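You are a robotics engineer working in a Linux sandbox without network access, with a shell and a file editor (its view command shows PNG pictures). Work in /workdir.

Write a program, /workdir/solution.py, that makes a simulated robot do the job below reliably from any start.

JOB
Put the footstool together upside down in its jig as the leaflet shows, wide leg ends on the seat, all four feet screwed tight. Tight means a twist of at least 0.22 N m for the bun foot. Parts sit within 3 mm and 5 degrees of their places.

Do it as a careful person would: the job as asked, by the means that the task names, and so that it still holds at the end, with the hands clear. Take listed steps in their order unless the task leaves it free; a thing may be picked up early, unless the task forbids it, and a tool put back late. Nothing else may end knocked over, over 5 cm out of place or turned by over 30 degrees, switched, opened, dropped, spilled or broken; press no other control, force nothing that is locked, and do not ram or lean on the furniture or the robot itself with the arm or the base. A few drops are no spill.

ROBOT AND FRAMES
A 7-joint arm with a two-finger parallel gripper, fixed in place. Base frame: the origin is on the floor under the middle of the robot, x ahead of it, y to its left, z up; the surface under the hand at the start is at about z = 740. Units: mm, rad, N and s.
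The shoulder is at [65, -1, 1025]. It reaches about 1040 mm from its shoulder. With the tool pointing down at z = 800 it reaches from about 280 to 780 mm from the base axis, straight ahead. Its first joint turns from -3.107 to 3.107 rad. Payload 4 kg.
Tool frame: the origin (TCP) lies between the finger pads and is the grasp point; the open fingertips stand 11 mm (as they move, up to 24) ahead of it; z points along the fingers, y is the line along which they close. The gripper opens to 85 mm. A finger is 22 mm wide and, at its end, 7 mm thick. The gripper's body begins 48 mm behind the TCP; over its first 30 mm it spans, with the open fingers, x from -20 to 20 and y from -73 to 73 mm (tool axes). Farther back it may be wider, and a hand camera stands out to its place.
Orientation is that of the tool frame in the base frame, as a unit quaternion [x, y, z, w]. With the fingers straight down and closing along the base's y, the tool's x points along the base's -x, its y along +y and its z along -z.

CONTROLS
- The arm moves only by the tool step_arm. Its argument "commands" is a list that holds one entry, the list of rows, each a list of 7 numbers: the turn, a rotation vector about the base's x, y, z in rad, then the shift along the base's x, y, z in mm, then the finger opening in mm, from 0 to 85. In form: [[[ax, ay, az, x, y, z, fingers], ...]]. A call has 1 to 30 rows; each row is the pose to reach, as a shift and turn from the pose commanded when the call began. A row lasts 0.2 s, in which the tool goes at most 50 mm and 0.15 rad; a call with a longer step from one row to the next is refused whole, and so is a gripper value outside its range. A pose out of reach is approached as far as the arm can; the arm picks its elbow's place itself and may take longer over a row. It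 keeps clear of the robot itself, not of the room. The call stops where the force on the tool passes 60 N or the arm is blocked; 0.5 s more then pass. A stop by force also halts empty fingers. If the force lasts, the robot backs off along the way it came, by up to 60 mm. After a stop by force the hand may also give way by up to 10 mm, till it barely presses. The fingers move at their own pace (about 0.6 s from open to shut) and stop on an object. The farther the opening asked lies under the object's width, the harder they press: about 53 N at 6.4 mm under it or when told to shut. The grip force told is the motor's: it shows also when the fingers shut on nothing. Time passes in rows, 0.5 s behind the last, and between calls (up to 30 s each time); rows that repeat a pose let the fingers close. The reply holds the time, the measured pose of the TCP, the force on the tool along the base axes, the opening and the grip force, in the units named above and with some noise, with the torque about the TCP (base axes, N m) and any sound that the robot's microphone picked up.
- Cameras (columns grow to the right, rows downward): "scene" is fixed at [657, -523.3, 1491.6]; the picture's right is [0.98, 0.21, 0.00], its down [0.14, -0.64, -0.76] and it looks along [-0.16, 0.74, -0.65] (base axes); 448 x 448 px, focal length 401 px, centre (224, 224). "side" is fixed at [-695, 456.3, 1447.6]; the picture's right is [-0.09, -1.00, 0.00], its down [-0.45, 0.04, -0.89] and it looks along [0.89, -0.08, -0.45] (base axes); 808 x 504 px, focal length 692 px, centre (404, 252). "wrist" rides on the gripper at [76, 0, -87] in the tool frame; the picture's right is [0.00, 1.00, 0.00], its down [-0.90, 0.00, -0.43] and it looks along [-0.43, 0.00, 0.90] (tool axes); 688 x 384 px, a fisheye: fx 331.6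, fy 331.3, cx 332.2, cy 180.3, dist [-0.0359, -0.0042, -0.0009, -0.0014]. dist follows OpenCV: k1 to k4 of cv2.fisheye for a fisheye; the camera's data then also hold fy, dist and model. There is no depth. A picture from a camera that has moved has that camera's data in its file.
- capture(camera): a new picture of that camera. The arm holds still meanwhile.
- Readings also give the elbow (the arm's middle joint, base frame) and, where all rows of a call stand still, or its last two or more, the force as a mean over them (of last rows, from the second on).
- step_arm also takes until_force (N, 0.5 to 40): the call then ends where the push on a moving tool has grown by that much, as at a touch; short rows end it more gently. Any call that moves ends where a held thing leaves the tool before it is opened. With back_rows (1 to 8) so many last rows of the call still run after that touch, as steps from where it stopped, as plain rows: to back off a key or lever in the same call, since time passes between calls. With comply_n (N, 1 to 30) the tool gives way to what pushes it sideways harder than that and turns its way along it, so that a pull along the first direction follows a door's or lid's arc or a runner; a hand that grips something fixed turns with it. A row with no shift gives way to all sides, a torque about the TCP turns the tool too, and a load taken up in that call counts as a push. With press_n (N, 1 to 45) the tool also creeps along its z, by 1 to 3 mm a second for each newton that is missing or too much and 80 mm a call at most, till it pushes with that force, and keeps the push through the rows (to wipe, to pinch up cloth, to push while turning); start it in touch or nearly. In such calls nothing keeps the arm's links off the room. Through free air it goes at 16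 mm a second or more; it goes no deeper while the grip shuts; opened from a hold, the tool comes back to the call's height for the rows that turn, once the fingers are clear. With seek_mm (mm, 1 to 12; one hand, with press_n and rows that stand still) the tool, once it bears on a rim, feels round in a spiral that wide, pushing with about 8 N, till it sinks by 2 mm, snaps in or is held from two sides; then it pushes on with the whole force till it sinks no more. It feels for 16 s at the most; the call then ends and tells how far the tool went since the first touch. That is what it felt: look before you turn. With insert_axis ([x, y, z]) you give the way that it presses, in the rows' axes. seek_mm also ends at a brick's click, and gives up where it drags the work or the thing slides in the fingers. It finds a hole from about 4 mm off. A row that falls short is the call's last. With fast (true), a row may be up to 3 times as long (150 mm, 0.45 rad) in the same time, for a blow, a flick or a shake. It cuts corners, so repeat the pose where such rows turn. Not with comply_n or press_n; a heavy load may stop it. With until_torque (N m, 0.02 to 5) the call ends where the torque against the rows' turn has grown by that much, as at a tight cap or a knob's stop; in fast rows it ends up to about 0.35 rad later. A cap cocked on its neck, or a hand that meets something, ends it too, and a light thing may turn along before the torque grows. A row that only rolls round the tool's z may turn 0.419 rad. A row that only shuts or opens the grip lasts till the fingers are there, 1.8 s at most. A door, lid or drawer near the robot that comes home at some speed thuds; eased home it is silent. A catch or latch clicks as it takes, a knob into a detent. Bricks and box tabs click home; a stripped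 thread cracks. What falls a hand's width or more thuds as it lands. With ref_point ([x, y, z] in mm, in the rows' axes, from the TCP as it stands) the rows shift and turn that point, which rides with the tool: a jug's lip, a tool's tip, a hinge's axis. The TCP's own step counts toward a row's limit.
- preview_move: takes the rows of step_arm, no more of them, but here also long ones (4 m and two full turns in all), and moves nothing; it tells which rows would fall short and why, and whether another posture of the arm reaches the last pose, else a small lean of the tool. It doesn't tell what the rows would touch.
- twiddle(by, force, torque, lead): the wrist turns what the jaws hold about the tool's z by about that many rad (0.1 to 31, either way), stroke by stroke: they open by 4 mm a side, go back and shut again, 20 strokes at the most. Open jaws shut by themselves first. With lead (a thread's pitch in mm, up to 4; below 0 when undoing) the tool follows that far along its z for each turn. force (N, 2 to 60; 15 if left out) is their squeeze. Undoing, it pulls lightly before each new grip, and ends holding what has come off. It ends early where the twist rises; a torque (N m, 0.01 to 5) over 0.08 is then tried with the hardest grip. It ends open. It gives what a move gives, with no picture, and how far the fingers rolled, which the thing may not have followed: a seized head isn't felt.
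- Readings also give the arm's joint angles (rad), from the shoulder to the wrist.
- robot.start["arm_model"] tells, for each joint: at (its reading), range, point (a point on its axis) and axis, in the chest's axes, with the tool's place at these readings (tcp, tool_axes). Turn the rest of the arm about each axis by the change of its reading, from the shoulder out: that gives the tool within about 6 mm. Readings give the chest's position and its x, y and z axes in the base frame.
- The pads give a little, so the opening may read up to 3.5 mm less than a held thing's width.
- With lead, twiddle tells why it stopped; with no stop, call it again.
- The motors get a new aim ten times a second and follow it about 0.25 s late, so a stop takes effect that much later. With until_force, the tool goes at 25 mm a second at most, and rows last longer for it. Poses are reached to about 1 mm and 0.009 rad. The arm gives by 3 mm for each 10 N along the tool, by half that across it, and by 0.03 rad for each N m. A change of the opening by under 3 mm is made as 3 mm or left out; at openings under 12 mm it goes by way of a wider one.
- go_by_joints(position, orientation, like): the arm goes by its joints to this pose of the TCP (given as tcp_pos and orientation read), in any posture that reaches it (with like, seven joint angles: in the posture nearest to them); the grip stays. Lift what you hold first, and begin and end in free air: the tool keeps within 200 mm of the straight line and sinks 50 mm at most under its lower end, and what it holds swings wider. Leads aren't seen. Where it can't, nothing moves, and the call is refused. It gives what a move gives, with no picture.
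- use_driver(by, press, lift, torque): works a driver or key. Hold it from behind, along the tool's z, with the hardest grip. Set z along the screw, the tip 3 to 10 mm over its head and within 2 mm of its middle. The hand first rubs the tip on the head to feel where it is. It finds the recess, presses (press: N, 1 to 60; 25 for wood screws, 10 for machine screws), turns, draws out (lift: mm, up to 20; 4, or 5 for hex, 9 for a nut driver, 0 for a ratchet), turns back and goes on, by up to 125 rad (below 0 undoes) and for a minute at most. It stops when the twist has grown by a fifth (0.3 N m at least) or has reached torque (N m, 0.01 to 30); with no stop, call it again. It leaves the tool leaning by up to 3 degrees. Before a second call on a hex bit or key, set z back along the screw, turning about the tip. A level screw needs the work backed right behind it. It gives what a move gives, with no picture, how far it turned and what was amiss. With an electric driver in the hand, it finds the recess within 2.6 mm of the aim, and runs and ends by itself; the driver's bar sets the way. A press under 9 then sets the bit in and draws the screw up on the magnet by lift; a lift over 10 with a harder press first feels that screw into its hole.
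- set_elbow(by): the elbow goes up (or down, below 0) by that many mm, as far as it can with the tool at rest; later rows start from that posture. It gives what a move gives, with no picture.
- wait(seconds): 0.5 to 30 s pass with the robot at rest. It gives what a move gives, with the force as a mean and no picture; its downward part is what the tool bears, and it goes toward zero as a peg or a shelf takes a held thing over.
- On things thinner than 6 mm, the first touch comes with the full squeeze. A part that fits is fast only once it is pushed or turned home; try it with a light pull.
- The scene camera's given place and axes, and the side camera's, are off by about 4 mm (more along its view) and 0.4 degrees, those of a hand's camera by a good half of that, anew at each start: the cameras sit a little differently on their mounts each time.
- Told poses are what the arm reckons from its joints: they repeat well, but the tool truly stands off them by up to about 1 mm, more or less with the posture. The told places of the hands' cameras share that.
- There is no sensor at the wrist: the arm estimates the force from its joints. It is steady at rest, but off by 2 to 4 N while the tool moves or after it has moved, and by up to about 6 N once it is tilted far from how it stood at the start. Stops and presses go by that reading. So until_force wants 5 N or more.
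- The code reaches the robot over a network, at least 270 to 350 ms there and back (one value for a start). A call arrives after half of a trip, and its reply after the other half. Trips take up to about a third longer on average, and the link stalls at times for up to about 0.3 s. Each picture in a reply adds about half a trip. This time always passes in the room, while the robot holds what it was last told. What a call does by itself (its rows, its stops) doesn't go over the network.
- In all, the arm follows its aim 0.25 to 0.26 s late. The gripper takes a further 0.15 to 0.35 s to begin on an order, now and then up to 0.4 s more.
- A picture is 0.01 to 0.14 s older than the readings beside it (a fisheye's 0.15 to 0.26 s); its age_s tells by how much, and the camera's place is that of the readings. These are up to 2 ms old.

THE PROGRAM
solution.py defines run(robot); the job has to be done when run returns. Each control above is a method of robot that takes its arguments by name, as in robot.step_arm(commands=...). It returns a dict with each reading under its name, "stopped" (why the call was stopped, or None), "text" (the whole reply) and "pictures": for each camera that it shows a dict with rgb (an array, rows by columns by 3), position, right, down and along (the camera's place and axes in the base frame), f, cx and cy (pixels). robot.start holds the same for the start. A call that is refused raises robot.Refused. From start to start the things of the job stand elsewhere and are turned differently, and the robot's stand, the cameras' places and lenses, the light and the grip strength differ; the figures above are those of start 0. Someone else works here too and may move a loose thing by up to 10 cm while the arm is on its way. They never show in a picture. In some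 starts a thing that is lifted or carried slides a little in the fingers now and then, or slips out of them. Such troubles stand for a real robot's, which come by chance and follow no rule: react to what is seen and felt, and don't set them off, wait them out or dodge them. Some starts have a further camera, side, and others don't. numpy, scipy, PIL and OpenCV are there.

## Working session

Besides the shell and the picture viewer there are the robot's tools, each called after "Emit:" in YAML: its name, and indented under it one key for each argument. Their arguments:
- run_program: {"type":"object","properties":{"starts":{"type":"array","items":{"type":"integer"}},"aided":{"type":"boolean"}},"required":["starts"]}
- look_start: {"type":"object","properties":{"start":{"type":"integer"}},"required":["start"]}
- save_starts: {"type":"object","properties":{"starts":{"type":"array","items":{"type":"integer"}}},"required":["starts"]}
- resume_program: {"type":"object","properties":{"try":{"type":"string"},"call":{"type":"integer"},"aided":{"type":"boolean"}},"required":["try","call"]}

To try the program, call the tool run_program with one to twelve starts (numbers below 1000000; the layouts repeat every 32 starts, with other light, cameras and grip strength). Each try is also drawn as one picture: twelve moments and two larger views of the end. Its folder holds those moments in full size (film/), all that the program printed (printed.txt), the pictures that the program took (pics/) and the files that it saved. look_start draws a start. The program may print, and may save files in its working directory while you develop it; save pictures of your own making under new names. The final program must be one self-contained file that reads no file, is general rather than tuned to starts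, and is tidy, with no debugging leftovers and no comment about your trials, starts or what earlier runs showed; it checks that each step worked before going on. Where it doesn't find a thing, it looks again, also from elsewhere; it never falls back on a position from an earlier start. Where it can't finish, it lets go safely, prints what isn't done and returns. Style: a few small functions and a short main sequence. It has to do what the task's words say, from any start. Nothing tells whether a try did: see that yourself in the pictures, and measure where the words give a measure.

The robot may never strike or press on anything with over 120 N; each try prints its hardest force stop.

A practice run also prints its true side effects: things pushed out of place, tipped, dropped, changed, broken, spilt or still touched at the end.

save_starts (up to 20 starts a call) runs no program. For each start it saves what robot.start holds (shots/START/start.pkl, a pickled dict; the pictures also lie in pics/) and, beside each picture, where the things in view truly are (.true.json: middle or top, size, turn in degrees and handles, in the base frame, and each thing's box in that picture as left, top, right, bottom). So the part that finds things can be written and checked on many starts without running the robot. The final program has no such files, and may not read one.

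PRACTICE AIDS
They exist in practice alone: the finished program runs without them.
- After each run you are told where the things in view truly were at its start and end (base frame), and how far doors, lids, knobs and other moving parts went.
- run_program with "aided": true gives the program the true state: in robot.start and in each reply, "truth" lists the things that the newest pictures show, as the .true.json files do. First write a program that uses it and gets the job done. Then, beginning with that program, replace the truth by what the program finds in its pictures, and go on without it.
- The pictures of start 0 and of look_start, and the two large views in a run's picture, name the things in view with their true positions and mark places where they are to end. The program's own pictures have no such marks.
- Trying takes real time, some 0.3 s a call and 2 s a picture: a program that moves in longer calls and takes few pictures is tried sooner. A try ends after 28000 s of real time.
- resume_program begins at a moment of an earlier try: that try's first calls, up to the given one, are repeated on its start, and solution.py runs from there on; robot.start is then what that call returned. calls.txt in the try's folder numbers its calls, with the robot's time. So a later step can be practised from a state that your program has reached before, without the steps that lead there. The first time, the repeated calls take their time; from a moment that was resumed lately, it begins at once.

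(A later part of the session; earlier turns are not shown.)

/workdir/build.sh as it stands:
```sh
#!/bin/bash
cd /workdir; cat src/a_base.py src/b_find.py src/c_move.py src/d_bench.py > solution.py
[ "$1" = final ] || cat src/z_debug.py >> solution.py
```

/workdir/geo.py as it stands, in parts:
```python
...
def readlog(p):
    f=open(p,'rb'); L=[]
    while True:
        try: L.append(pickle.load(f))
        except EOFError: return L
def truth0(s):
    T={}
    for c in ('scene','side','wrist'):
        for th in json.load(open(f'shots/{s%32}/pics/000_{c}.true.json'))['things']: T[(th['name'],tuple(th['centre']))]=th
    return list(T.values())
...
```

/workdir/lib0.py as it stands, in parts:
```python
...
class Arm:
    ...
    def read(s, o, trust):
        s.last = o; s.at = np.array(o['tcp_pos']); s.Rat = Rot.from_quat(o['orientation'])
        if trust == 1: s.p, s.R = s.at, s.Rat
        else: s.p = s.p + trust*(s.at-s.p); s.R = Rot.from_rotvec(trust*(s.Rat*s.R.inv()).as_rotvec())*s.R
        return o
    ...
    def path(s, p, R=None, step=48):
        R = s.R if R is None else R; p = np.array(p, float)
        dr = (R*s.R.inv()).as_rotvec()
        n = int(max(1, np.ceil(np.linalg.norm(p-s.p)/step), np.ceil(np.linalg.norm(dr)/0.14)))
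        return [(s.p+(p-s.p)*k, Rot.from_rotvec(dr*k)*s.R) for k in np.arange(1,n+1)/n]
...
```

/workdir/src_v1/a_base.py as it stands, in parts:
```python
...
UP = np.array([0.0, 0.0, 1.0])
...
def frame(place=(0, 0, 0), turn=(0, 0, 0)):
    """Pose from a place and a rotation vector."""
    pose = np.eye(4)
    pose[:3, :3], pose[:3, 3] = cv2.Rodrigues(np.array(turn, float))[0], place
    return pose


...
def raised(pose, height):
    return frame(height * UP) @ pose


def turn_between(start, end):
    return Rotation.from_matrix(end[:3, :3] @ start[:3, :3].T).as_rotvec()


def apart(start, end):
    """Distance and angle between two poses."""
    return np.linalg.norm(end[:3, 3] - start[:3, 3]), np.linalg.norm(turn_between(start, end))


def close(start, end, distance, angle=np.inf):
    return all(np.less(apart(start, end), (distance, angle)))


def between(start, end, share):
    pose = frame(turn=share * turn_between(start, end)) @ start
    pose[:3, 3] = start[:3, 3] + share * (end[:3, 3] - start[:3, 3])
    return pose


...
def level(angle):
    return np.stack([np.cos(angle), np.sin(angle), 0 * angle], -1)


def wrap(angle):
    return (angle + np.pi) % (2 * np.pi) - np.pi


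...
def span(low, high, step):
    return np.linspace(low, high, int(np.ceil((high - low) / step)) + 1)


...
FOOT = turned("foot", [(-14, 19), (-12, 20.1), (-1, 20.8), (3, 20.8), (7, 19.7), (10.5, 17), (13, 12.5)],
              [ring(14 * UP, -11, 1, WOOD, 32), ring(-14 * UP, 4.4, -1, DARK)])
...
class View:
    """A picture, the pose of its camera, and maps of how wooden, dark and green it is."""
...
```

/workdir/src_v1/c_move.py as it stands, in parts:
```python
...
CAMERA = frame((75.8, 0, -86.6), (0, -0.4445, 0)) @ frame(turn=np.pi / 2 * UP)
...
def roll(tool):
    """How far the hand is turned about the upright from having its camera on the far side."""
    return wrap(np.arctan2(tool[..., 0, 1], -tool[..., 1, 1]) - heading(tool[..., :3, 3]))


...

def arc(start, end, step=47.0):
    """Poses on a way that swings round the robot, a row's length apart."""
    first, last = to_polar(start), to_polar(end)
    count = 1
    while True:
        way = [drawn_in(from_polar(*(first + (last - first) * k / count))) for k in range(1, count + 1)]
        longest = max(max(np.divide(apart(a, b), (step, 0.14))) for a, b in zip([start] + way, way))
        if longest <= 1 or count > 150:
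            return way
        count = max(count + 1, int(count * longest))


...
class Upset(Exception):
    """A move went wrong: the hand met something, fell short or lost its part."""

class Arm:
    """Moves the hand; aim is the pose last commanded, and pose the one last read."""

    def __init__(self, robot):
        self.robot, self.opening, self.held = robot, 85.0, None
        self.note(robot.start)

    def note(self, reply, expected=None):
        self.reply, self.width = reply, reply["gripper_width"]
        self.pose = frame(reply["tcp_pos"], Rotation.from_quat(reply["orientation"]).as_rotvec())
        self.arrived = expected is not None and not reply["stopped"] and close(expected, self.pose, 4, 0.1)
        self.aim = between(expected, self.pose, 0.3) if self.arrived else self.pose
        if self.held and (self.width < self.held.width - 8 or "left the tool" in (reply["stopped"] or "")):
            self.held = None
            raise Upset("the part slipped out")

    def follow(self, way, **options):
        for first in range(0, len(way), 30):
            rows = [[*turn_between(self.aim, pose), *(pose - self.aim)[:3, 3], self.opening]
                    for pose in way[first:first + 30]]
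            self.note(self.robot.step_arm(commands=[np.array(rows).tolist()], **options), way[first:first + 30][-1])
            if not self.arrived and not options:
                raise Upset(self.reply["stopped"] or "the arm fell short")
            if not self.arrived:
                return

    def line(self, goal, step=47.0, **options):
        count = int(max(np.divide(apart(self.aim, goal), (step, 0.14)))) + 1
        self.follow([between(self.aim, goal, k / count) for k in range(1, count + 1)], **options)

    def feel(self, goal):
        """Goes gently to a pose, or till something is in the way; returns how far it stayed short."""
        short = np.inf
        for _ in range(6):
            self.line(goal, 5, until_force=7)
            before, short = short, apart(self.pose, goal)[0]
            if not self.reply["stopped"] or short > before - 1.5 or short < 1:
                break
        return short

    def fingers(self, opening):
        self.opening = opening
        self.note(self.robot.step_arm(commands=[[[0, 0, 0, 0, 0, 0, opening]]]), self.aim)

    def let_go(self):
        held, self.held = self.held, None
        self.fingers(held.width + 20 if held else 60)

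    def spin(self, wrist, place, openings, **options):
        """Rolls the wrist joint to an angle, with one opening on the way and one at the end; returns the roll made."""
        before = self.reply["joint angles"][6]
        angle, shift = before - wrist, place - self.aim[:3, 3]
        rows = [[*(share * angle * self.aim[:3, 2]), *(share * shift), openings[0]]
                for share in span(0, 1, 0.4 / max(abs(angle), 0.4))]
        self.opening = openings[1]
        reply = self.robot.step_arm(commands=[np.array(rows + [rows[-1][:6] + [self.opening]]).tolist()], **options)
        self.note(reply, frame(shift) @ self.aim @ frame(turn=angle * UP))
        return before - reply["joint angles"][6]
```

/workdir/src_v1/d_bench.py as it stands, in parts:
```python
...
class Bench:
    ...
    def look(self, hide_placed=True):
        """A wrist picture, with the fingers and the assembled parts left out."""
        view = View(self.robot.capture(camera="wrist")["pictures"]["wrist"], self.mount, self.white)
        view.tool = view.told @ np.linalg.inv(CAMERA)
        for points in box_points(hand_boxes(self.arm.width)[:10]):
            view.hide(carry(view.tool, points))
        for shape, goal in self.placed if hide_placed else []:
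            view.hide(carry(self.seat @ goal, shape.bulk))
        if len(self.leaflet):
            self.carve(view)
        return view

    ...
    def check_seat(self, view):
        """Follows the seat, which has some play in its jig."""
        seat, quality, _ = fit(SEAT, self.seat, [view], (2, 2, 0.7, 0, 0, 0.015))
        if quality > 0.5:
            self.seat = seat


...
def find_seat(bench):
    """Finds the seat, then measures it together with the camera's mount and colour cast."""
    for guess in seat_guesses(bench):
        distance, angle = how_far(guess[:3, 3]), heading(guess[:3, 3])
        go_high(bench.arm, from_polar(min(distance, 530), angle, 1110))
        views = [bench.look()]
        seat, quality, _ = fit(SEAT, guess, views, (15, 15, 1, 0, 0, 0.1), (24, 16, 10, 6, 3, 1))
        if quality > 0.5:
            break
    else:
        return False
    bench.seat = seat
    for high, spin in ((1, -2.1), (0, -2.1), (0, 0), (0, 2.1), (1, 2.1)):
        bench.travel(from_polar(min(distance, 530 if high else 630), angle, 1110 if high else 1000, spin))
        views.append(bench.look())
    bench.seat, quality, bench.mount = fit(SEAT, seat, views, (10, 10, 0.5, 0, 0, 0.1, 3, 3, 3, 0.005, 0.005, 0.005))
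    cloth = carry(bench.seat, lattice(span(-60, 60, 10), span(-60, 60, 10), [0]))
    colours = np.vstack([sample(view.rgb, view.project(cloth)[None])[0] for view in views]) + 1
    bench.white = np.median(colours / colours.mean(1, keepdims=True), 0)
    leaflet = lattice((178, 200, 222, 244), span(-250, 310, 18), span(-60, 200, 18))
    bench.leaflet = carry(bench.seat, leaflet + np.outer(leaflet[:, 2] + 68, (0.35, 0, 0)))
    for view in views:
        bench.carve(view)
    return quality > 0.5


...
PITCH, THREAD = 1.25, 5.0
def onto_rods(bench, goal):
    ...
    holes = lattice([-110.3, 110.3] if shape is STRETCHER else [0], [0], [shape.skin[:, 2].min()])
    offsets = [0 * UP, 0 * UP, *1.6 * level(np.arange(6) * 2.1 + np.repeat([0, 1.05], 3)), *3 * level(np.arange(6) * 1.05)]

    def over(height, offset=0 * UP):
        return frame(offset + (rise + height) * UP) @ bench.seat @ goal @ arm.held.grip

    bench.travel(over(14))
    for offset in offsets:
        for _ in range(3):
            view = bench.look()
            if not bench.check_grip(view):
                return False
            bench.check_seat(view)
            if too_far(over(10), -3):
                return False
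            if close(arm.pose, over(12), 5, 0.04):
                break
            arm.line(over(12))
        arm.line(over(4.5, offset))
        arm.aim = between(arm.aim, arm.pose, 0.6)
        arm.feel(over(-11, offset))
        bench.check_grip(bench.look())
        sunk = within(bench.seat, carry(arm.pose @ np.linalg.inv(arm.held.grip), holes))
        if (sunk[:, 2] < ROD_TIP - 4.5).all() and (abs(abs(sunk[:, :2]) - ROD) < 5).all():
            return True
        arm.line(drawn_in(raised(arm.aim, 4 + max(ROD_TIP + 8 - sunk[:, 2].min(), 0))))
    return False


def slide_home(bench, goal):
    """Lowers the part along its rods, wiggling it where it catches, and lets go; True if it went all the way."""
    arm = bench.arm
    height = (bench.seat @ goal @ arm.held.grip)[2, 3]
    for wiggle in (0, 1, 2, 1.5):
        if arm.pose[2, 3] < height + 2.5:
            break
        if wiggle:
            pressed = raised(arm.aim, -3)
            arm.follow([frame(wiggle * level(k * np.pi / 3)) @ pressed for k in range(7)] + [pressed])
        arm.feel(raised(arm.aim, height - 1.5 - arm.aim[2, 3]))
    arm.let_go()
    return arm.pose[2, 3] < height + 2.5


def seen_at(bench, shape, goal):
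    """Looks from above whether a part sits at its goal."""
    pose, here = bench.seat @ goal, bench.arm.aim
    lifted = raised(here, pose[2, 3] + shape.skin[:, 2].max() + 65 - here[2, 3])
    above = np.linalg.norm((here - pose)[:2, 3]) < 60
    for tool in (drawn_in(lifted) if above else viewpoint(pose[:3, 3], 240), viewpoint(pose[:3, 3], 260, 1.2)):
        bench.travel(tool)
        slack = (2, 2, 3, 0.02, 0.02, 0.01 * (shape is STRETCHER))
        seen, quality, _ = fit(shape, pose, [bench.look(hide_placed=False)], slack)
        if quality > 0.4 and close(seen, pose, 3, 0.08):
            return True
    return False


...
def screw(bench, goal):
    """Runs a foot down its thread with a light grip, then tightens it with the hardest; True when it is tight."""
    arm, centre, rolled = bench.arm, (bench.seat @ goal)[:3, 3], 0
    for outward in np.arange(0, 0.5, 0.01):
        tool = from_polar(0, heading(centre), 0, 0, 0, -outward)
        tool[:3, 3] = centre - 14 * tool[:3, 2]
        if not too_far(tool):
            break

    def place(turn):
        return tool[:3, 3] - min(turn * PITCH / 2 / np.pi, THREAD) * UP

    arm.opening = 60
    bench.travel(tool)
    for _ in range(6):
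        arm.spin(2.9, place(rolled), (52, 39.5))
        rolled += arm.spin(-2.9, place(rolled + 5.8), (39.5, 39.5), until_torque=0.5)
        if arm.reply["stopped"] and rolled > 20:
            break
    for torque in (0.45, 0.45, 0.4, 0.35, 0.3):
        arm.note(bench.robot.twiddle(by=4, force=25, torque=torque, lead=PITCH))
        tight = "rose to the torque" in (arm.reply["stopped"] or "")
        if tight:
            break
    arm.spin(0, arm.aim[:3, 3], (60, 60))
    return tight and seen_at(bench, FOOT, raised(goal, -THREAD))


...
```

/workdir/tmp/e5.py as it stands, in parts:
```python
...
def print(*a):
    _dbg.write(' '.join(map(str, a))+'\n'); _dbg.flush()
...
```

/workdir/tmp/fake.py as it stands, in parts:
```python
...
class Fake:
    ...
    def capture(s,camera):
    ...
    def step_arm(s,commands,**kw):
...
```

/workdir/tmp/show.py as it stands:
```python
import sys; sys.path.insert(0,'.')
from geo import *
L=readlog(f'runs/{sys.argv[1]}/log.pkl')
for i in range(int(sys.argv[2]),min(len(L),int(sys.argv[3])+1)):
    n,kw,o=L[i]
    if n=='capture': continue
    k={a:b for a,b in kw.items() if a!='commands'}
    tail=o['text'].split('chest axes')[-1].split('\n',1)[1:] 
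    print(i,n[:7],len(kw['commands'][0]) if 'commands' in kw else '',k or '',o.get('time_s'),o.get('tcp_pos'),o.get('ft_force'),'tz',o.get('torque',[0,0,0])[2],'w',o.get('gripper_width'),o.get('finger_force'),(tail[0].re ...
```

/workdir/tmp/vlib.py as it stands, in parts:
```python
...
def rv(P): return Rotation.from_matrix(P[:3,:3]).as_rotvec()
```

```bash
cd /workdir && export OMP_NUM_THREADS=1; awk -F'[][ ]' '$2>=68 && $2<=142' runs/011_start6/dbg.txt | cut -c1-210; python tmp/show.py 011_start6 86 99 200 | cut -c1-330; grep -h "left the tool" runs/*/dbg.txt
```

```text
[68 t124]       fit leg [486.5 344.3 869.1] moved [0.1 0.4 1.5] [ 0.    0.01 -0.  ] q0.74 
[68 t124] seen_at leg -> True (0.1s)
[68 t124] install leg -> True (2.7s)
[70 t126] find_parts [486.29 233.68 812.57] ->  (1.2s)
[72 t130] find_parts [486.29 233.68 812.57] ->  (0.9s)
[74 t133] find_parts [486.29 233.68 812.57] -> leg[437. 603. 762.] up-0.08 q0.96 (1.2s)
[74 t133] plan_grasp leg[437. 603. 762.] up-0.08 q0.96 -> lean 0.60 roll -0.15 pitch 2.25 z -52 open 61 (0.1s)
[76 t138] find_parts [486.29 233.68 812.57] -> leg[436. 602. 761.] up-0.08 q0.97 (0.7s)
[76 t138] plan_grasp leg[436. 602. 761.] up-0.08 q0.97 -> lean 0.30 roll -0.15 pitch 1.95 z -50 open 61 (0.0s)
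[78 t140]       fit leg [436.  602.6 761.5] moved [-0.9 -0.1  0.4] [ 0.   -0.01 -0.  ] q0.90 
[80 t143]       fit leg [436.  602.4 761.5] moved [-0.9 -0.3  0.2] [-0.01  0.   -0.  ] q0.88 
[82 t146]       fit leg [435.4 602.2 762.1] moved [-1.1 -0.  -0.8] [ 0.01 -0.08 -0.  ] q0.89 [-0.2  0.   0. ]
[82 t146] close_in leg[436. 602. 761.] up-0.08 q0.97 -> True (0.1s)
[82 t146] pick leg[437. 603. 762.] up-0.08 q0.96 -> True (1.1s)
[86 t159] park  -> True (0.2s)
[86 t159] plan_grasp leg[331. 460. 771.] up-0.05 q1.00 -> lean 0.57 roll 2.57 pitch 1.05 z 53 open 54 (0.0s)
[88 t163] find_parts [486.29 233.68 812.57] -> leg[322. 467. 773.] up-0.08 q0.82 (1.0s)
[88 t163] plan_grasp leg[322. 467. 773.] up-0.08 q0.82 -> lean 0.60 roll 2.56 pitch 1.05 z 53 open 54 (0.0s)
[90 t165]       fit leg [322.2 466.4 774.2] moved [-1.1  0.2  0.1] [-0. -0. -0.] q0.92 
[92 t169]       fit leg [322.3 466.2 773.4] moved [-0.2  0.4  0.2] [-0. -0. -0.] q0.87 
[94 t171]       fit leg [320.9 465.6 773.8] moved [-0.5  0.   1.1] [-0.   -0.01  0.  ] q0.97 [0.1 0.  0. ]
[94 t171] close_in leg[322. 467. 773.] up-0.08 q0.82 -> True (0.2s)
[94 t171] pick leg[331. 460. 771.] up-0.05 q1.00 -> True (1.3s)
[95 t174]    stop: stopped in row 4: the held thing left the tool; the commanded pose is  [275.2, 438.9, 923.7] [-0.5, 1.8, -1.1]
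[95 t174] park UPSET the part slipped out
[99 t184] recover  -> None (0.0s)
[101 t185] find_parts [486.29 233.68 812.57] -> leg[296. 456. 774.] up-0.08 q0.87 (1.4s)
[101 t185] plan_grasp leg[296. 456. 774.] up-0.08 q0.87 -> lean 0.75 roll -0.65 pitch -0.90 z 56 open 54 (0.0s)
[103 t190] find_parts [486.29 233.68 812.57] -> leg[295. 457. 770.] up-0.10 q0.84 (0.9s)
[103 t190] plan_grasp leg[295. 457. 770.] up-0.10 q0.84 -> lean 0.77 roll -0.56 pitch -0.90 z -40 open 61 (0.0s)
[105 t194] find_parts [486.29 233.68 812.57] ->  (0.3s)
[105 t194] pick leg[296. 456. 774.] up-0.08 q0.87 -> False (1.3s)
[107 t198] find_parts [486.29 233.68 812.57] -> leg[297. 455. 774.] up-0.12 q0.86 (1.3s)
[107 t198] plan_grasp leg[297. 455. 774.] up-0.12 q0.86 -> lean 0.49 roll -0.63 pitch -1.20 z 51 open 54 (0.0s)
[109 t202] find_parts [486.29 233.68 812.57] -> leg[295. 457. 774.] up-0.09 q0.89 (0.7s)
[109 t202] plan_grasp leg[295. 457. 774.] up-0.09 q0.89 -> lean 0.61 roll -0.66 pitch -1.05 z 53 open 54 (0.0s)
[111 t205]       fit leg [294.  456.1 772.5] moved [1.  0.3 0.8] [-0.    0.01  0.  ] q0.94 
[113 t208]       fit leg [293.8 456.3 774. ] moved [-0.4  0.   0.8] [-0.01  0.    0.  ] q0.85 
[115 t210]       fit leg [293.8 456.9 773.9] moved [ 0.1 -0.  -0.6] [-0.02  0.01  0.  ] q0.87 [-0.3  0.   0. ]
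[115 t210] close_in leg[295. 457. 774.] up-0.09 q0.89 -> True (0.2s)
[115 t210] pick leg[297. 455. 774.] up-0.12 q0.86 -> True (0.9s)
[117 t219]    stop: stopped in row 8: the force on the tool changed by as much as was aske [232.4, 459.6, 863.2] [-0.6, -0.2, 2.0]
[119 t222] park  -> True (0.1s)
[119 t222] plan_grasp leg[219. 461. 812.] up1.00 q1.00 -> lean 0.00 roll -0.79 pitch 0.00 z 49 open 54 (0.0s)
[121 t225] find_parts [486.29 233.68 812.57] -> leg[214. 461. 812.] up1.00 q0.95 (0.6s)
[121 t225] plan_grasp leg[214. 461. 812.] up1.00 q0.95 -> lean 0.00 roll -0.52 pitch 0.00 z 49 open 54 (0.0s)
[123 t228]       fit leg [214.8 461.1 811.2] moved [ 0.2 -0.5 -0.4] [-0.  0. -0.] q0.94 
[125 t231]       fit leg [214.9 461.4 811. ] moved [ 0.5 -0.6 -0.6] [-0. -0.  0.] q0.93 
[127 t233]       fit leg [214.2 460.9 810.7] moved [-0.2  0.   0. ] [-0.   -0.01  0.  ] q0.90 [0.1 0.  0. ]
[127 t233] close_in leg[214. 461. 812.] up1.00 q0.95 -> True (0.1s)
[127 t233] pick leg[219. 461. 812.] up1.00 q1.00 -> True (0.8s)
[129 t238]       fit leg [ 374.7  234.2 1020.5] moved [-0.2  0.  -0.5] [ 0. -0. -0.] q0.94 [0.1 0.  0. ]
[129 t238]       fit seat [486.3 232.8 812.9] moved [-0.6 -0.6  0.4] [ 0.  0. -0.] q0.94 
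[131 t240]    stop: stopped in row 4: the force on the tool changed by as much as was aske [376.9, 233.7, 1055.9] [-1.9, 0.7, 0.4]
[132 t242]    stop: stopped in row 2: the force on the tool changed by as much as was aske [376.8, 233.7, 1055.9] [-1.6, -0.2, -1.7]
[133 t242]       fit leg [ 374.8  233.3 1007.1] moved [-0.2  0.   0.3] [ 0.    0.01 -0.  ] q0.91 [0.2 0.  0. ]
[135 t243]       fit leg [ 375.5  233.9 1019.7] moved [ 0.1  0.  -0. ] [-0. -0. -0.] q0.96 [0.1 0.  0. ]
[135 t243]       fit seat [486.5 232.5 813.1] moved [-0.1 -0.4  0.2] [ 0.  0. -0.] q0.93 
[138 t246]       fit leg [376.1 233.6 997.2] moved [0.3 0.  0.3] [ 0. -0.  0.] q0.90 [0.2 0.  0. ]
[138 t246] onto_rods [-78.  78.  55.] -> True (0.4s)
[140 t254] slide_home [-78.  78.  55.] -> True (0.0s)
[142 t256]       fit leg [376.5 233.7 868.1] moved [0.6 0.1 0. ] [0. 0. 0.] q0.80 
[142 t256] seen_at leg -> True (0.1s)
[142 t256] install leg -> True (12.6s)
86 step_ar 1  159.1 [371.9, 484.5, 786.1] [-0.5, 0.1, 0.9] tz -0.2 w 57.5 0.0 
87 step_ar 12  162.7 [284.5, 433.0, 882.7] [-1.2, 0.9, -0.9] tz -0.09 w 57.5 0.0 
89 step_ar 2  165.4 [275.2, 439.3, 829.2] [-0.9, 0.8, -0.5] tz -0.12 w 53.6 0.0 
91 step_ar 10 {'until_force': 7} 168.6 [275.4, 439.0, 783.8] [-0.5, 0.4, 0.0] tz 0.06 w 53.6 0.0 
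93 step_ar 1  171.3 [275.4, 439.0, 784.1] [-0.4, 0.3, -0.1] tz 0.06 w 29.3 41.8 
95 step_ar 29  173.5 [275.2, 438.9, 923.7] [-0.5, 1.8, -1.1] tz -0.11 w 0.0 32.2 stopped in row 4: the held thing left the tool; the commanded pose is now the measured one
96 step_ar 1  175.0 [275.3, 439.0, 923.7] [0.0, 1.1, -1.7] tz -0.13 w 20.0 0.1 
97 step_ar 19  179.6 [275.4, 438.8, 1109.8] [-0.2, 1.7, -0.7] tz -0.21 w 20.0 0.1 
98 step_ar 1  180.6 [275.4, 438.8, 1109.8] [0.0, 1.4, -0.5] tz -0.2 w 20.0 0.1 
99 go_by_j  {'position': [275.3, 439.00000000000006, 1110.0], 'orientation': [0.8486249380633687, 0.5289950042268299, 3.239160193456639e-17, 5.196329070379626e-17], 'like': [-1.1148317276899604, 0.3, 0, 1.3, 0, 1.5, 0]} 183.8 [274.9, 439.0, 1109.9] [-1.0, -0.6, -1.6] tz -0.2 w 20.0 0.1 
[34] LOST 60.4 [412.6, -186.4, 1074.5] F [-0.3, 0.7, 0.5] T [0.16, -0.01, -0.23] w 0.0 stopped in row 10: the held thing left the tool; t {'heard': 'thud'}
[65] LOST 100.2 [239.0, 652.2, 1002.8] F [1.0, 0.2, -1.4] T [-0.38, 0.18, -0.12] w 0.0 stopped in row 4: the held thing left the tool; th {'out of reach, approached as far as the arm can': 'row 4 (row 4: joint 4 at its end (1 is at the shoulder); short by 30.0 mm and 0.0 rad)', 'heard': 'thud'}
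[95 t174]    stop: stopped in row 4: the held thing left the tool; the commanded pose is  [275.2, 438.9, 923.7] [-0.5, 1.8, -1.1]
```

```bash
cd /workdir && export OMP_NUM_THREADS=1; cat > tmp/still.py <<'E'
exec(open('tmp/vlib.py').read())
def pose_of(o): return frame(o['tcp_pos'],Rotation.from_quat(o['orientation']).as_rotvec())
for r in sys.argv[1:]:
    L=readlog(f'runs/{r}/log.pkl'); D=[]; P=None; M=[]
    for i,(n,k,o) in enumerate(L):
        if 'tcp_pos' in o:
            if n=='step_arm' and len(k)==1 and not o['stopped'] and P is not None:
                row=np.array(k['commands'][0][-1]); M.append(np.linalg.norm(P[:3,3]+row[3:6]-o['tcp_pos']))
            P=pose_of(o)
        if n=='capture' and 'wrist' in o['pictures']:
            v=View(o['pictures']['wrist']); T=v.told@np.linalg.inv(CAMERA); D.append(apart(T,P)[0])
    D=np.array(D); print(r,len(D),'cam-vs-pose pct',np.percentile(D,[10,50,75,90,95,100]).round(2),'n>1:',(D>1).sum(),'n>1.5:',(D>1.5).sum(),' miss pct',np.percentile(M,[25,50,75,90]).round(1))
E
python tmp/still.py 011_start0 011_start23 011_start2 011_start1 011_start6 011_start9; python - <<'E'
import sys; sys.path.insert(0,'/workdir')
from geo import readlog
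L=readlog('/workdir/runs/011_start0/log.pkl')
o=[o for n,k,o in L if n=='capture'][10]; print(o['text'],o['taken'],{k:v for k,v in o['pictures']['wrist'].items() if k!='rgb'})
E
```

```text
011_start0 151 cam-vs-pose pct [0.67 0.94 1.13 1.26 1.47 4.29] n>1: 56 n>1.5: 7  miss pct [0.5 0.9 1.4 3. ]
011_start23 111 cam-vs-pose pct [0.45 0.72 0.96 1.34 3.1  4.4 ] n>1: 23 n>1.5: 9  miss pct [0.5 0.8 1.3 2.9]
011_start2 86 cam-vs-pose pct [0.63 0.93 1.14 1.7  2.01 3.59] n>1: 34 n>1.5: 12  miss pct [0.5 0.9 1.4 2.3]
011_start1 109 cam-vs-pose pct [0.49 0.76 0.92 1.12 1.22 2.21] n>1: 20 n>1.5: 3  miss pct [0.5 0.8 1.  1.4]
011_start6 116 cam-vs-pose pct [0.49 0.72 0.84 1.04 1.23 2.83] n>1: 13 n>1.5: 3  miss pct [0.5 0.7 1.1 1.4]
011_start9 90 cam-vs-pose pct [0.27 0.47 0.69 0.91 1.03 1.68] n>1: 6 n>1.5: 1  miss pct [0.4 0.7 1.  1.3]
taken  {'position': array([165.5, 578.6, 956.1]), 'right': array([ 9.850e-01, -1.729e-01,  7.000e-04]), 'down': array([-0.1655, -0.9418,  0.2928]), 'along': array([-0.0499, -0.2885, -0.9562]), 'f': 331.6, 'cx': 332.2, 'cy': 180.3, 'fy': 331.3, 'dist': array([-0.0359, -0.0042, -0.0009, -0.0014]), 'model': 'fisheye', 'age_s': 0.181}
```

```bash
cd /workdir && export OMP_NUM_THREADS=1; cat > tmp/still.py <<'E'
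exec(open('tmp/vlib.py').read())
def pose_of(o): return frame(o['tcp_pos'],Rotation.from_quat(o['orientation']).as_rotvec())
for r in sys.argv[1:]:
    L=readlog(f'runs/{r}/log.pkl'); D=[]; P=None; W=[]; R=[]; N=[]
    for i,(n,k,o) in enumerate(L):
        if 'tcp_pos' in o: P=pose_of(o); last=(n,k)
        if (n=='capture' or n=='start') and 'wrist' in o['pictures']:
            v=View(o['pictures']['wrist']); T=v.told@np.linalg.inv(CAMERA); d=np.linalg.inv(P)@T
            if n=='start': print('start',d[:3,3],rv(d)*1000)
            D.append(d[:3,3]); W.append(T[:3,3]-P[:3,3]); R.append(rv(d)); N.append(last[0]=='step_arm' and len(last[1]['commands'][0]))
    D=np.array(D);W=np.array(W);R=np.array(R);N=np.array(N); print(r,'tool',np.median(D,0),D.std(0),'world',np.median(W,0),W.std(0),'rot',np.median(R,0)*1000,R.std(0)*1000, 'short moves',D[(N>0)&(N<3)].std(0),np.median(D[(N>0)&(N<3)],0))
E
python tmp/still.py 011_start0 011_start23 011_start2 011_start1 011_start6 011_start9
```

```text
start [-0.87  0.03  0.13] [ 0.91 -0.86 -0.12]
011_start0 tool [0.19 0.78 0.22] [0.38 0.34 0.55] world [ 0.71 -0.44 -0.21] [0.27 0.24 0.59] rot [-0.05 -0.52 -0.96] [1.11 1.13 1.  ] short moves [0.28 0.27 0.24] [0.21 0.85 0.2 ]
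start [0.29 0.57 0.  ] [-0.83  0.74 -0.61]
011_start23 tool [-0.14 -0.53  0.02] [0.67 0.32 0.66] world [-0.42  0.48 -0.06] [0.31 0.24 0.84] rot [ 0.43 -0.38  0.25] [0.88 1.69 1.01] short moves [0.28 0.22 0.36] [-0.09 -0.5   0.16]
start [0.34 0.21 0.05] [ 0.04 -0.68 -0.14]
011_start2 tool [-0.65 -0.38  0.09] [0.49 0.35 0.71] world [-0.8  -0.06 -0.16] [0.33 0.26 0.75] rot [-0.29  0.16 -0.26] [1.18 1.47 0.87] short moves [0.36 0.27 0.24] [-0.76 -0.46  0.08]
start [-0.41 -0.68  0.3 ] [ 0.38 -1.3   0.61]
011_start1 tool [0.35 0.32 0.17] [0.44 0.43 0.37] world [ 0.35 -0.52 -0.16] [0.21 0.32 0.37] rot [ 0.28 -0.14  0.18] [1.02 1.06 0.93] short moves [0.38 0.41 0.32] [0.38 0.34 0.22]
start [0.37 0.08 0.08] [ 0.7  -0.32 -0.53]
011_start6 tool [-0.53 -0.29 -0.08] [0.4  0.35 0.34] world [-0.63 -0.03  0.02] [0.3  0.23 0.32] rot [-0.14 -0.44 -0.12] [1.27 1.09 1.03] short moves [0.38 0.35 0.43] [-0.59 -0.32 -0.08]
start [-0.58  0.04  0.22] [1.61 0.22 0.31]
011_start9 tool [ 0.18 -0.11 -0.04] [0.3  0.34 0.36] world [0.26 0.08 0.05] [0.26 0.25 0.36] rot [-1.24 -0.65  0.04] [1.46 1.37 1.06] short moves [0.29 0.29 0.3 ] [ 0.17 -0.1  -0.02]
```

```bash
cd /workdir && python - <<'E'
import re
def sub(f,a,b):
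    s=open(f).read(); assert s.count(a)==1,(f,a,s.count(a)); open(f,'w').write(s.replace(a,b))
c='src/c_move.py'; d='src/d_bench.py'; b='src/b_find.py'
s=open(c).read(); i=s.index('class Arm:')
s=s[:i]+'''class Arm:
    """Moves the hand; aim is the pose last commanded, and pose the one last read."""

    def __init__(self, robot):
        self.robot, self.opening, self.held, self.bias = robot, 85.0, None, np.zeros(3)
        self.note(robot.start)

    def note(self, reply, aim=None):
        self.reply, self.width, self.stopped = reply, reply["gripper_width"], reply["stopped"] or ""
        self.pose = frame(reply["tcp_pos"] + self.bias, Rotation.from_quat(reply["orientation"]).as_rotvec())
        self.aim = self.pose if aim is None or self.stopped else aim
        if self.held and (self.width < self.held.width - 8 or "left the tool" in self.stopped):
            self.held = None
            raise Upset("the part slipped out")

    def still_at(self, tool):
        """Compares the last reading with a picture's pose, and learns the small offset between the two."""
        drift, self.pose = (tool - self.pose)[:3, 3], tool
        still = np.linalg.norm(drift) < 1.6
        self.bias = self.bias + 0.2 * drift * still
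        return still

    def send(self, way, **options):
        rows = [[*turn_between(self.aim, pose), *(pose - self.aim)[:3, 3], self.opening] for pose in way]
        self.note(self.robot.step_arm(commands=[np.array(rows).tolist()], **options), way[-1])
        if self.stopped and not options:
            raise Upset(self.stopped)

    def settle(self):
        """Lets the arm swing out, and makes up for what it then lacks."""
        goal = self.aim
        for _ in range(5):
            if close(goal, self.pose, 1.8, 0.04) or not close(goal, self.pose, 30, 0.14):
                break
            before = self.pose
            self.send([goal])
            if close(before, self.pose, 0.8):
                self.aim = self.pose
        arrived = close(goal, self.pose, 6, 0.1)
        self.aim = between(self.aim, self.pose, 0.3 if arrived else 1)
        if not arrived:
            raise Upset("the arm fell short")

    def follow(self, way):
        for first in range(0, len(way), 30):
            self.send(way[first:first + 30])
            self.settle()

    def line(self, goal):
        self.follow(straight(self.aim, goal, 47))

    def feel(self, goal):
        """Goes gently to a pose, or till something is in the way; returns how far it stayed short."""
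        short = np.inf
        for _ in range(6):
            self.send(straight(self.aim, goal, 5)[:30], until_force=7)
            before, short = short, apart(self.pose, goal)[0]
            if not self.stopped or short > before - 1.5 or short < 1:
                break
        return short

    def seek(self):
        """Feels round for the hole, pressing down lightly."""
        self.send([self.aim] * 2, press_n=8, seek_mm=4, insert_axis=[0, 0, -1])
        self.aim = self.pose

    def fingers(self, opening):
        self.opening = opening
        self.send([self.aim])

    def let_go(self):
        held, self.held = self.held, None
        self.fingers(held.width + 20 if held else 60)

    def spin(self, wrist, place, openings, **options):
        """Rolls the wrist joint to an angle, with one opening on the way and one at the end; returns the roll asked."""
        angle, shift = self.reply["joint angles"][6] - wrist, place - self.aim[:3, 3]
        rows = [[*(share * angle * self.aim[:3, 2]), *(share * shift), openings[0]]
                for share in span(0, 1, 0.4 / max(abs(angle), 0.4))]
        self.opening = openings[1]
        reply = self.robot.step_arm(commands=[np.array(rows + [rows[-1][:6] + [self.opening]]).tolist()], **options)
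        self.note(reply, frame(shift) @ self.aim @ frame(turn=angle * UP))
        self.aim = between(self.aim, self.pose, 0.3 if close(self.aim, self.pose, 4, 0.1) else 1)
        return angle
'''
open(c,'w').write(s)
sub(c,'''def arc(start''','''def straight(start, end, step):
    count = int(max(np.divide(apart(start, end), (step, 0.14)))) + 1
    return [between(start, end, k / count) for k in range(1, count + 1)]


def arc(start''')
E
export OMP_NUM_THREADS=1; cat > tmp/sc.py <<'E'
exec(open('tmp/vlib.py').read())
def pose_of(o): return frame(o['tcp_pos'],Rotation.from_quat(o['orientation']).as_rotvec())
for r in sys.argv[1:]:
    L=readlog(f'runs/{r}/log.pkl'); P=None; out=[]; t0=0
    for i,(n,k,o) in enumerate(L):
        if n=='step_arm' and 'until_torque' in k:
            rows=np.array(k['commands'][0]); ang=np.linalg.norm(rows[-1,:3]); Q=pose_of(o)
            got=-wrap(roll(Q)-roll(P)+ang)+ang
            out.append(f"{ang:.1f}/{got:.1f}/{j7-o['joint angles'][6]:.1f}{'S' if o['stopped'] else ''}")
        if n=='twiddle': out.append(f"tw {o['fingers rolled']} x{o['strokes']} z{o['tcp_pos'][2]}"); print(r,' '.join(out)); out=[]
        if 'tcp_pos' in o: P=pose_of(o); j7=o['joint angles'][6]
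E
python tmp/sc.py 011_start0 011_start23 011_start2 011_start1 011_start6 011_start9
```

```text
011_start0 5.7/5.7/5.4 5.5/5.5/5.2 5.5/5.5/5.2 5.5/5.5/5.1 5.5/5.5/5.2 5.5/5.5/5.1 tw 0.017 x2 z964.5
011_start0 5.1/5.1/3.8 4.5/4.5/3.2 4.5/4.5/3.3 4.5/4.5/3.2 4.5/4.5/3.1 4.4/4.4/3.1 tw 0.017 x2 z965.3
011_start0 5.6/5.6/5.0 5.3/5.3/4.8 5.3/5.3/4.8 5.4/5.4/4.8 5.3/5.3/4.8 5.3/5.3/4.7 tw 0.017 x2 z965.1
011_start0 5.2/5.2/3.7 4.4/4.4/3.0 4.4/4.4/3.0 4.4/4.4/3.0 4.4/4.4/3.0 4.4/4.4/3.0 tw 0.017 x2 z966.2
011_start23 5.8/5.8/5.6 5.6/5.6/5.4 5.6/5.6/5.4 5.6/5.6/5.3 5.6/3.1/3.0S tw 0.017 x2 z964.7
011_start23 5.3/5.3/4.2 4.7/4.7/3.6 4.7/4.7/3.5 4.7/4.7/3.6 4.7/4.7/3.6 4.7/4.7/3.5 tw 0.017 x2 z964.4
011_start23 5.5/5.5/5.0 5.4/5.4/4.9 5.4/5.4/4.9 5.4/5.4/4.9 5.4/5.4/4.9 5.4/5.4/4.9 tw 0.017 x2 z964.7
011_start23 5.2/5.2/3.9 4.4/4.4/3.0 4.4/4.4/3.0 4.4/4.4/3.0 4.4/4.4/3.0 4.4/3.9/2.7S tw 0.017 x2 z964.0
011_start2 5.8/5.8/5.6 5.6/5.6/5.4 5.6/5.6/5.4 5.6/5.6/5.3 5.6/3.0/2.9S tw 0.017 x2 z963.0
011_start2 5.3/5.3/4.2 4.7/4.7/3.6 4.7/4.7/3.6 4.7/4.7/3.6 4.7/4.7/3.6 4.7/2.4/1.6S tw 0.017 x2 z962.9
011_start2 5.7/5.7/5.5 5.6/5.6/5.5 5.6/5.6/5.5 5.6/5.6/5.4 5.6/5.6/5.4 5.6/6.8/0.5S tw 0.017 x2 z962.3
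011_start2 5.1/5.1/3.9 4.6/4.6/3.4 4.6/4.6/3.4 4.6/4.6/3.4 4.6/4.6/3.4 4.6/4.5/3.3 tw 0.017 x2 z963.8
011_start1 4.9/4.9/3.6 4.5/4.5/3.2 4.5/4.5/3.2 4.5/4.5/3.3 4.5/4.5/3.2 4.5/4.5/3.2 tw 0.017 x2 z964.3
011_start1 4.8/4.8/3.0 4.3/4.3/2.6 4.1/4.2/2.6 4.1/4.1/2.4 4.1/4.1/2.4 4.1/4.1/2.4 tw 0.017 x2 z964.2
011_start1 5.0/5.0/3.6 4.4/4.4/3.0 4.4/4.4/2.9 4.4/4.4/2.9 4.4/4.4/2.9 4.4/4.4/2.9 tw 0.017 x2 z964.4
011_start1 5.0/5.0/3.4 4.4/4.4/3.0 4.4/4.4/3.0 4.4/4.4/3.0 4.4/4.4/3.0 4.4/4.4/3.0 tw 0.017 x2 z964.5
011_start6 5.4/5.4/4.4 4.9/4.8/3.9 4.9/4.9/4.0 4.9/4.9/4.0 4.9/4.9/4.0 4.9/4.9/4.0 tw 0.017 x2 z966.9
011_start6 5.2/5.2/3.5 4.1/4.1/2.4 4.1/4.1/2.4 4.1/4.1/2.4 4.1/4.1/2.4 4.1/4.1/2.4 tw 0.017 x2 z967.8
011_start6 5.2/5.2/4.1 4.6/4.7/3.6 4.7/4.7/3.5 4.7/4.7/3.6 4.7/4.7/3.5 4.6/2.1/1.3S tw 0.0 x2 z967.9
011_start6 4.8/4.8/3.1 4.1/4.1/2.5 4.1/4.1/2.5 4.1/4.1/2.5 4.1/4.1/2.5 4.1/4.1/2.5 tw 0.017 x2 z967.9
011_start9 5.1/5.1/3.7 4.4/4.4/2.9 4.4/4.4/2.9 4.4/4.4/2.9 4.4/4.4/2.9 4.4/4.4/2.9 tw 0.017 x2 z964.7
011_start9 4.8/4.8/3.1 4.7/4.7/3.3 4.4/4.4/3.2 4.1/4.1/3.0 4.5/4.5/3.1 4.6/4.6/2.8 tw 0.0 x2 z964.6
011_start9 4.8/4.8/3.2 4.3/4.4/2.9 4.4/4.4/2.9 4.4/4.4/2.9 4.3/4.3/2.9 4.3/4.3/2.9S tw 0.017 x2 z965.2
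011_start9 4.9/4.9/3.2 4.7/4.7/3.5 4.5/4.5/3.3 4.2/4.2/3.1 4.5/4.5/3.2 4.6/2.8/1.9S tw 0.017 x2 z965.0
```

```bash
cd /workdir && cat > tmp/ed.py <<'E'
def sub(f,a,b):
    s=open(f).read(); assert s.count(a)==1,(f,a,s.count(a)); open(f,'w').write(s.replace(a,b))
def cut(f,a,b,new):
    s=open(f).read(); assert s.count(a)==1,(f,a,s.count(a)); i=s.index(a); j=s.index(b,i+1) if b else len(s); open(f,'w').write(s[:i]+new+s[j:])
A,B,C,D='src/a_base.py','src/b_find.py','src/c_move.py','src/d_bench.py'
E
python - <<'E'
exec(open('tmp/ed.py').read())
sub(D,'''        view = View(self.robot.capture(camera="wrist")["pictures"]["wrist"], self.mount, self.white)
        view.tool = view.told @ np.linalg.inv(CAMERA)
''','''        for _ in range(3):
            view = View(self.robot.capture(camera="wrist")["pictures"]["wrist"], self.mount, self.white)
            view.tool = view.told @ np.linalg.inv(CAMERA)
            if self.arm.still_at(view.tool):
                break
''')
sub(D,"(2, 2, 0.7, 0, 0, 0.015))","(2, 2, 0, 0, 0, 0.015))")
sub(D,"(15, 15, 1, 0, 0, 0.1), (24","(15, 15, 0, 0, 0, 0.1), (24")
sub(D,"(10, 10, 0.5, 0, 0, 0.1, 3, 3, 3, 0.005, 0.005, 0.005)","(10, 10, 0, 0, 0, 0.1, 3, 3, 4, 0.005, 0.005, 0.005)")
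sub(D,'''        arm.feel(over(-11, offset))
''','''        if arm.feel(over(-11, offset)) > 6 and shape is FOOT:
            arm.seek()
''')
cut(D,"def slide_home","def seen_at",'''def slide_home(bench, goal):
    """Lowers the part along its rods, wiggling it where it catches, and lets go; True if it went all the way."""
    arm = bench.arm
    height = (bench.seat @ goal @ arm.held.grip)[2, 3]
    for wiggle in (0, 1, 2, 1.5):
        if arm.pose[2, 3] < height + 4.5:
            break
        if wiggle:
            pressed = raised(arm.aim, -3)
            arm.send([frame(wiggle * level(k * np.pi / 3)) @ pressed for k in range(7)] + [pressed])
        arm.feel(raised(arm.aim, height - 1.5 - arm.aim[2, 3]))
    arm.let_go()
    return arm.pose[2, 3] < height + 4.5


''')
sub(D,'''    for _ in range(6):
        arm.spin(2.9, place(rolled), (52, 39.5))
        rolled += arm.spin(-2.9, place(rolled + 5.8), (39.5, 39.5), until_torque=0.5)
        if arm.reply["stopped"] and rolled > 20:
            break
''','''    for _ in range(7):
        arm.spin(2.9, place(rolled), (52, 39.5))
        rolled += arm.spin(-2.9, place(rolled + 5), (39.5, 39.5), until_torque=0.5)
        if rolled * PITCH / 2 / np.pi > THREAD - 0.2:
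            break
''')
sub(D,'in (arm.reply["stopped"] or "")','in arm.stopped')
E
export OMP_NUM_THREADS=1; cat tmp/g2.py tmp/g3.py; grep -n "centre\|seat" runs/011_start0/printed.txt | head; python - <<'E'
import sys; sys.path.insert(0,'/workdir')
from geo import *
for n in range(32):
    print(n,[ (t['name'],np.round(t.get('centre',t.get('top')),0).tolist()) for t in truth0(n) if 'seat' in t['name']],end='; ')
E
```

```text
exec(open('tmp/vlib.py').read())
ims=[]; cache={}
for a in sys.argv[1:]:
    r,n=a.split(':'); n=int(n)
    if r not in cache: L,E=load_run(r); cache={r:(L,E,recal(L,E))}
    L,E,(seat,q,m,_)=cache[r]
    e=[e for e in E if e['n']==n and e['by']=='find_parts'][0]; v=view_of(L,e,m,seat)
    P=find_parts(v,seat,e['centre'],e['radius'],[Part(SH[k[0]],*k[1:]) for k in e['known']])
    print(a,[(p.shape.name,p.pose[:3,3].round(),round(p.pose[2,2],2),round(p.quality,2)) for p in P],'known',[(k[0],k[1][:3,3].round(),round(refit(SH[k[0]],k[1],v,seat).quality,2),round(fit(SH[k[0]],k[1],[v],LOOSE)[1],2)) for k in e['known']])
    ims.append(draw(v,[p[:3] for p in P],1))
sheet(ims)
exec(open('tmp/vlib.py').read())
rows=[]
for r in sys.argv[1:]:
    L,E=load_run(r); seat,q,m,V=recal(L,E); T=truth0(int(r.split('start')[1]))
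    for e in E:
        if e['by']!='find_parts': continue
        v=view_of(L,e,m,seat)
        for n,P,q,_ in e['res']:
            t=min((t for t in T if NAME[n] in t['name']),key=lambda t:np.linalg.norm(t['centre']-P[:3,3])); c=np.array(t['centre'])
            if np.linalg.norm(c-P[:3,3])>15: continue
            p,q,_=fit(SH[n],P,[v],LOOSE); ray=unit(c-v.eye[:3,3]); d=p[:3,3]-c
            rows.append((n,r[9:],e['n'],np.linalg.norm(c-v.eye[:3,3]),d@ray,np.linalg.norm(d-ray*(d@ray)),how_far(v.tool[:3,3]),q))
for n in ('leg','stretcher','foot'):
    for lo,hi in ((0,270),(270,360),(360,700)):
        A=np.array([x[3:] for x in rows if x[0]==n and lo<x[3]<=hi])
        if len(A): print(n,lo,len(A),'along mean/sd',A[:,1].mean().round(1),A[:,1].std().round(1),'across',np.percentile(A[:,2],[50,90,100]).round(1))
for x in rows:
    if x[0]=='foot' and x[3]<270: print(x[1:3],np.round(x[3:],1))
0 []; 1 []; 2 []; 3 []; 4 []; 5 []; 6 []; 7 []; 8 []; 9 []; 10 []; 11 []; 12 []; 13 []; 14 []; 15 []; 16 []; 17 []; 18 []; 19 []; 20 []; 21 []; 22 []; 23 []; 24 []; 25 []; 26 []; 27 []; 28 []; 29 []; 30 []; 31 []; 
```

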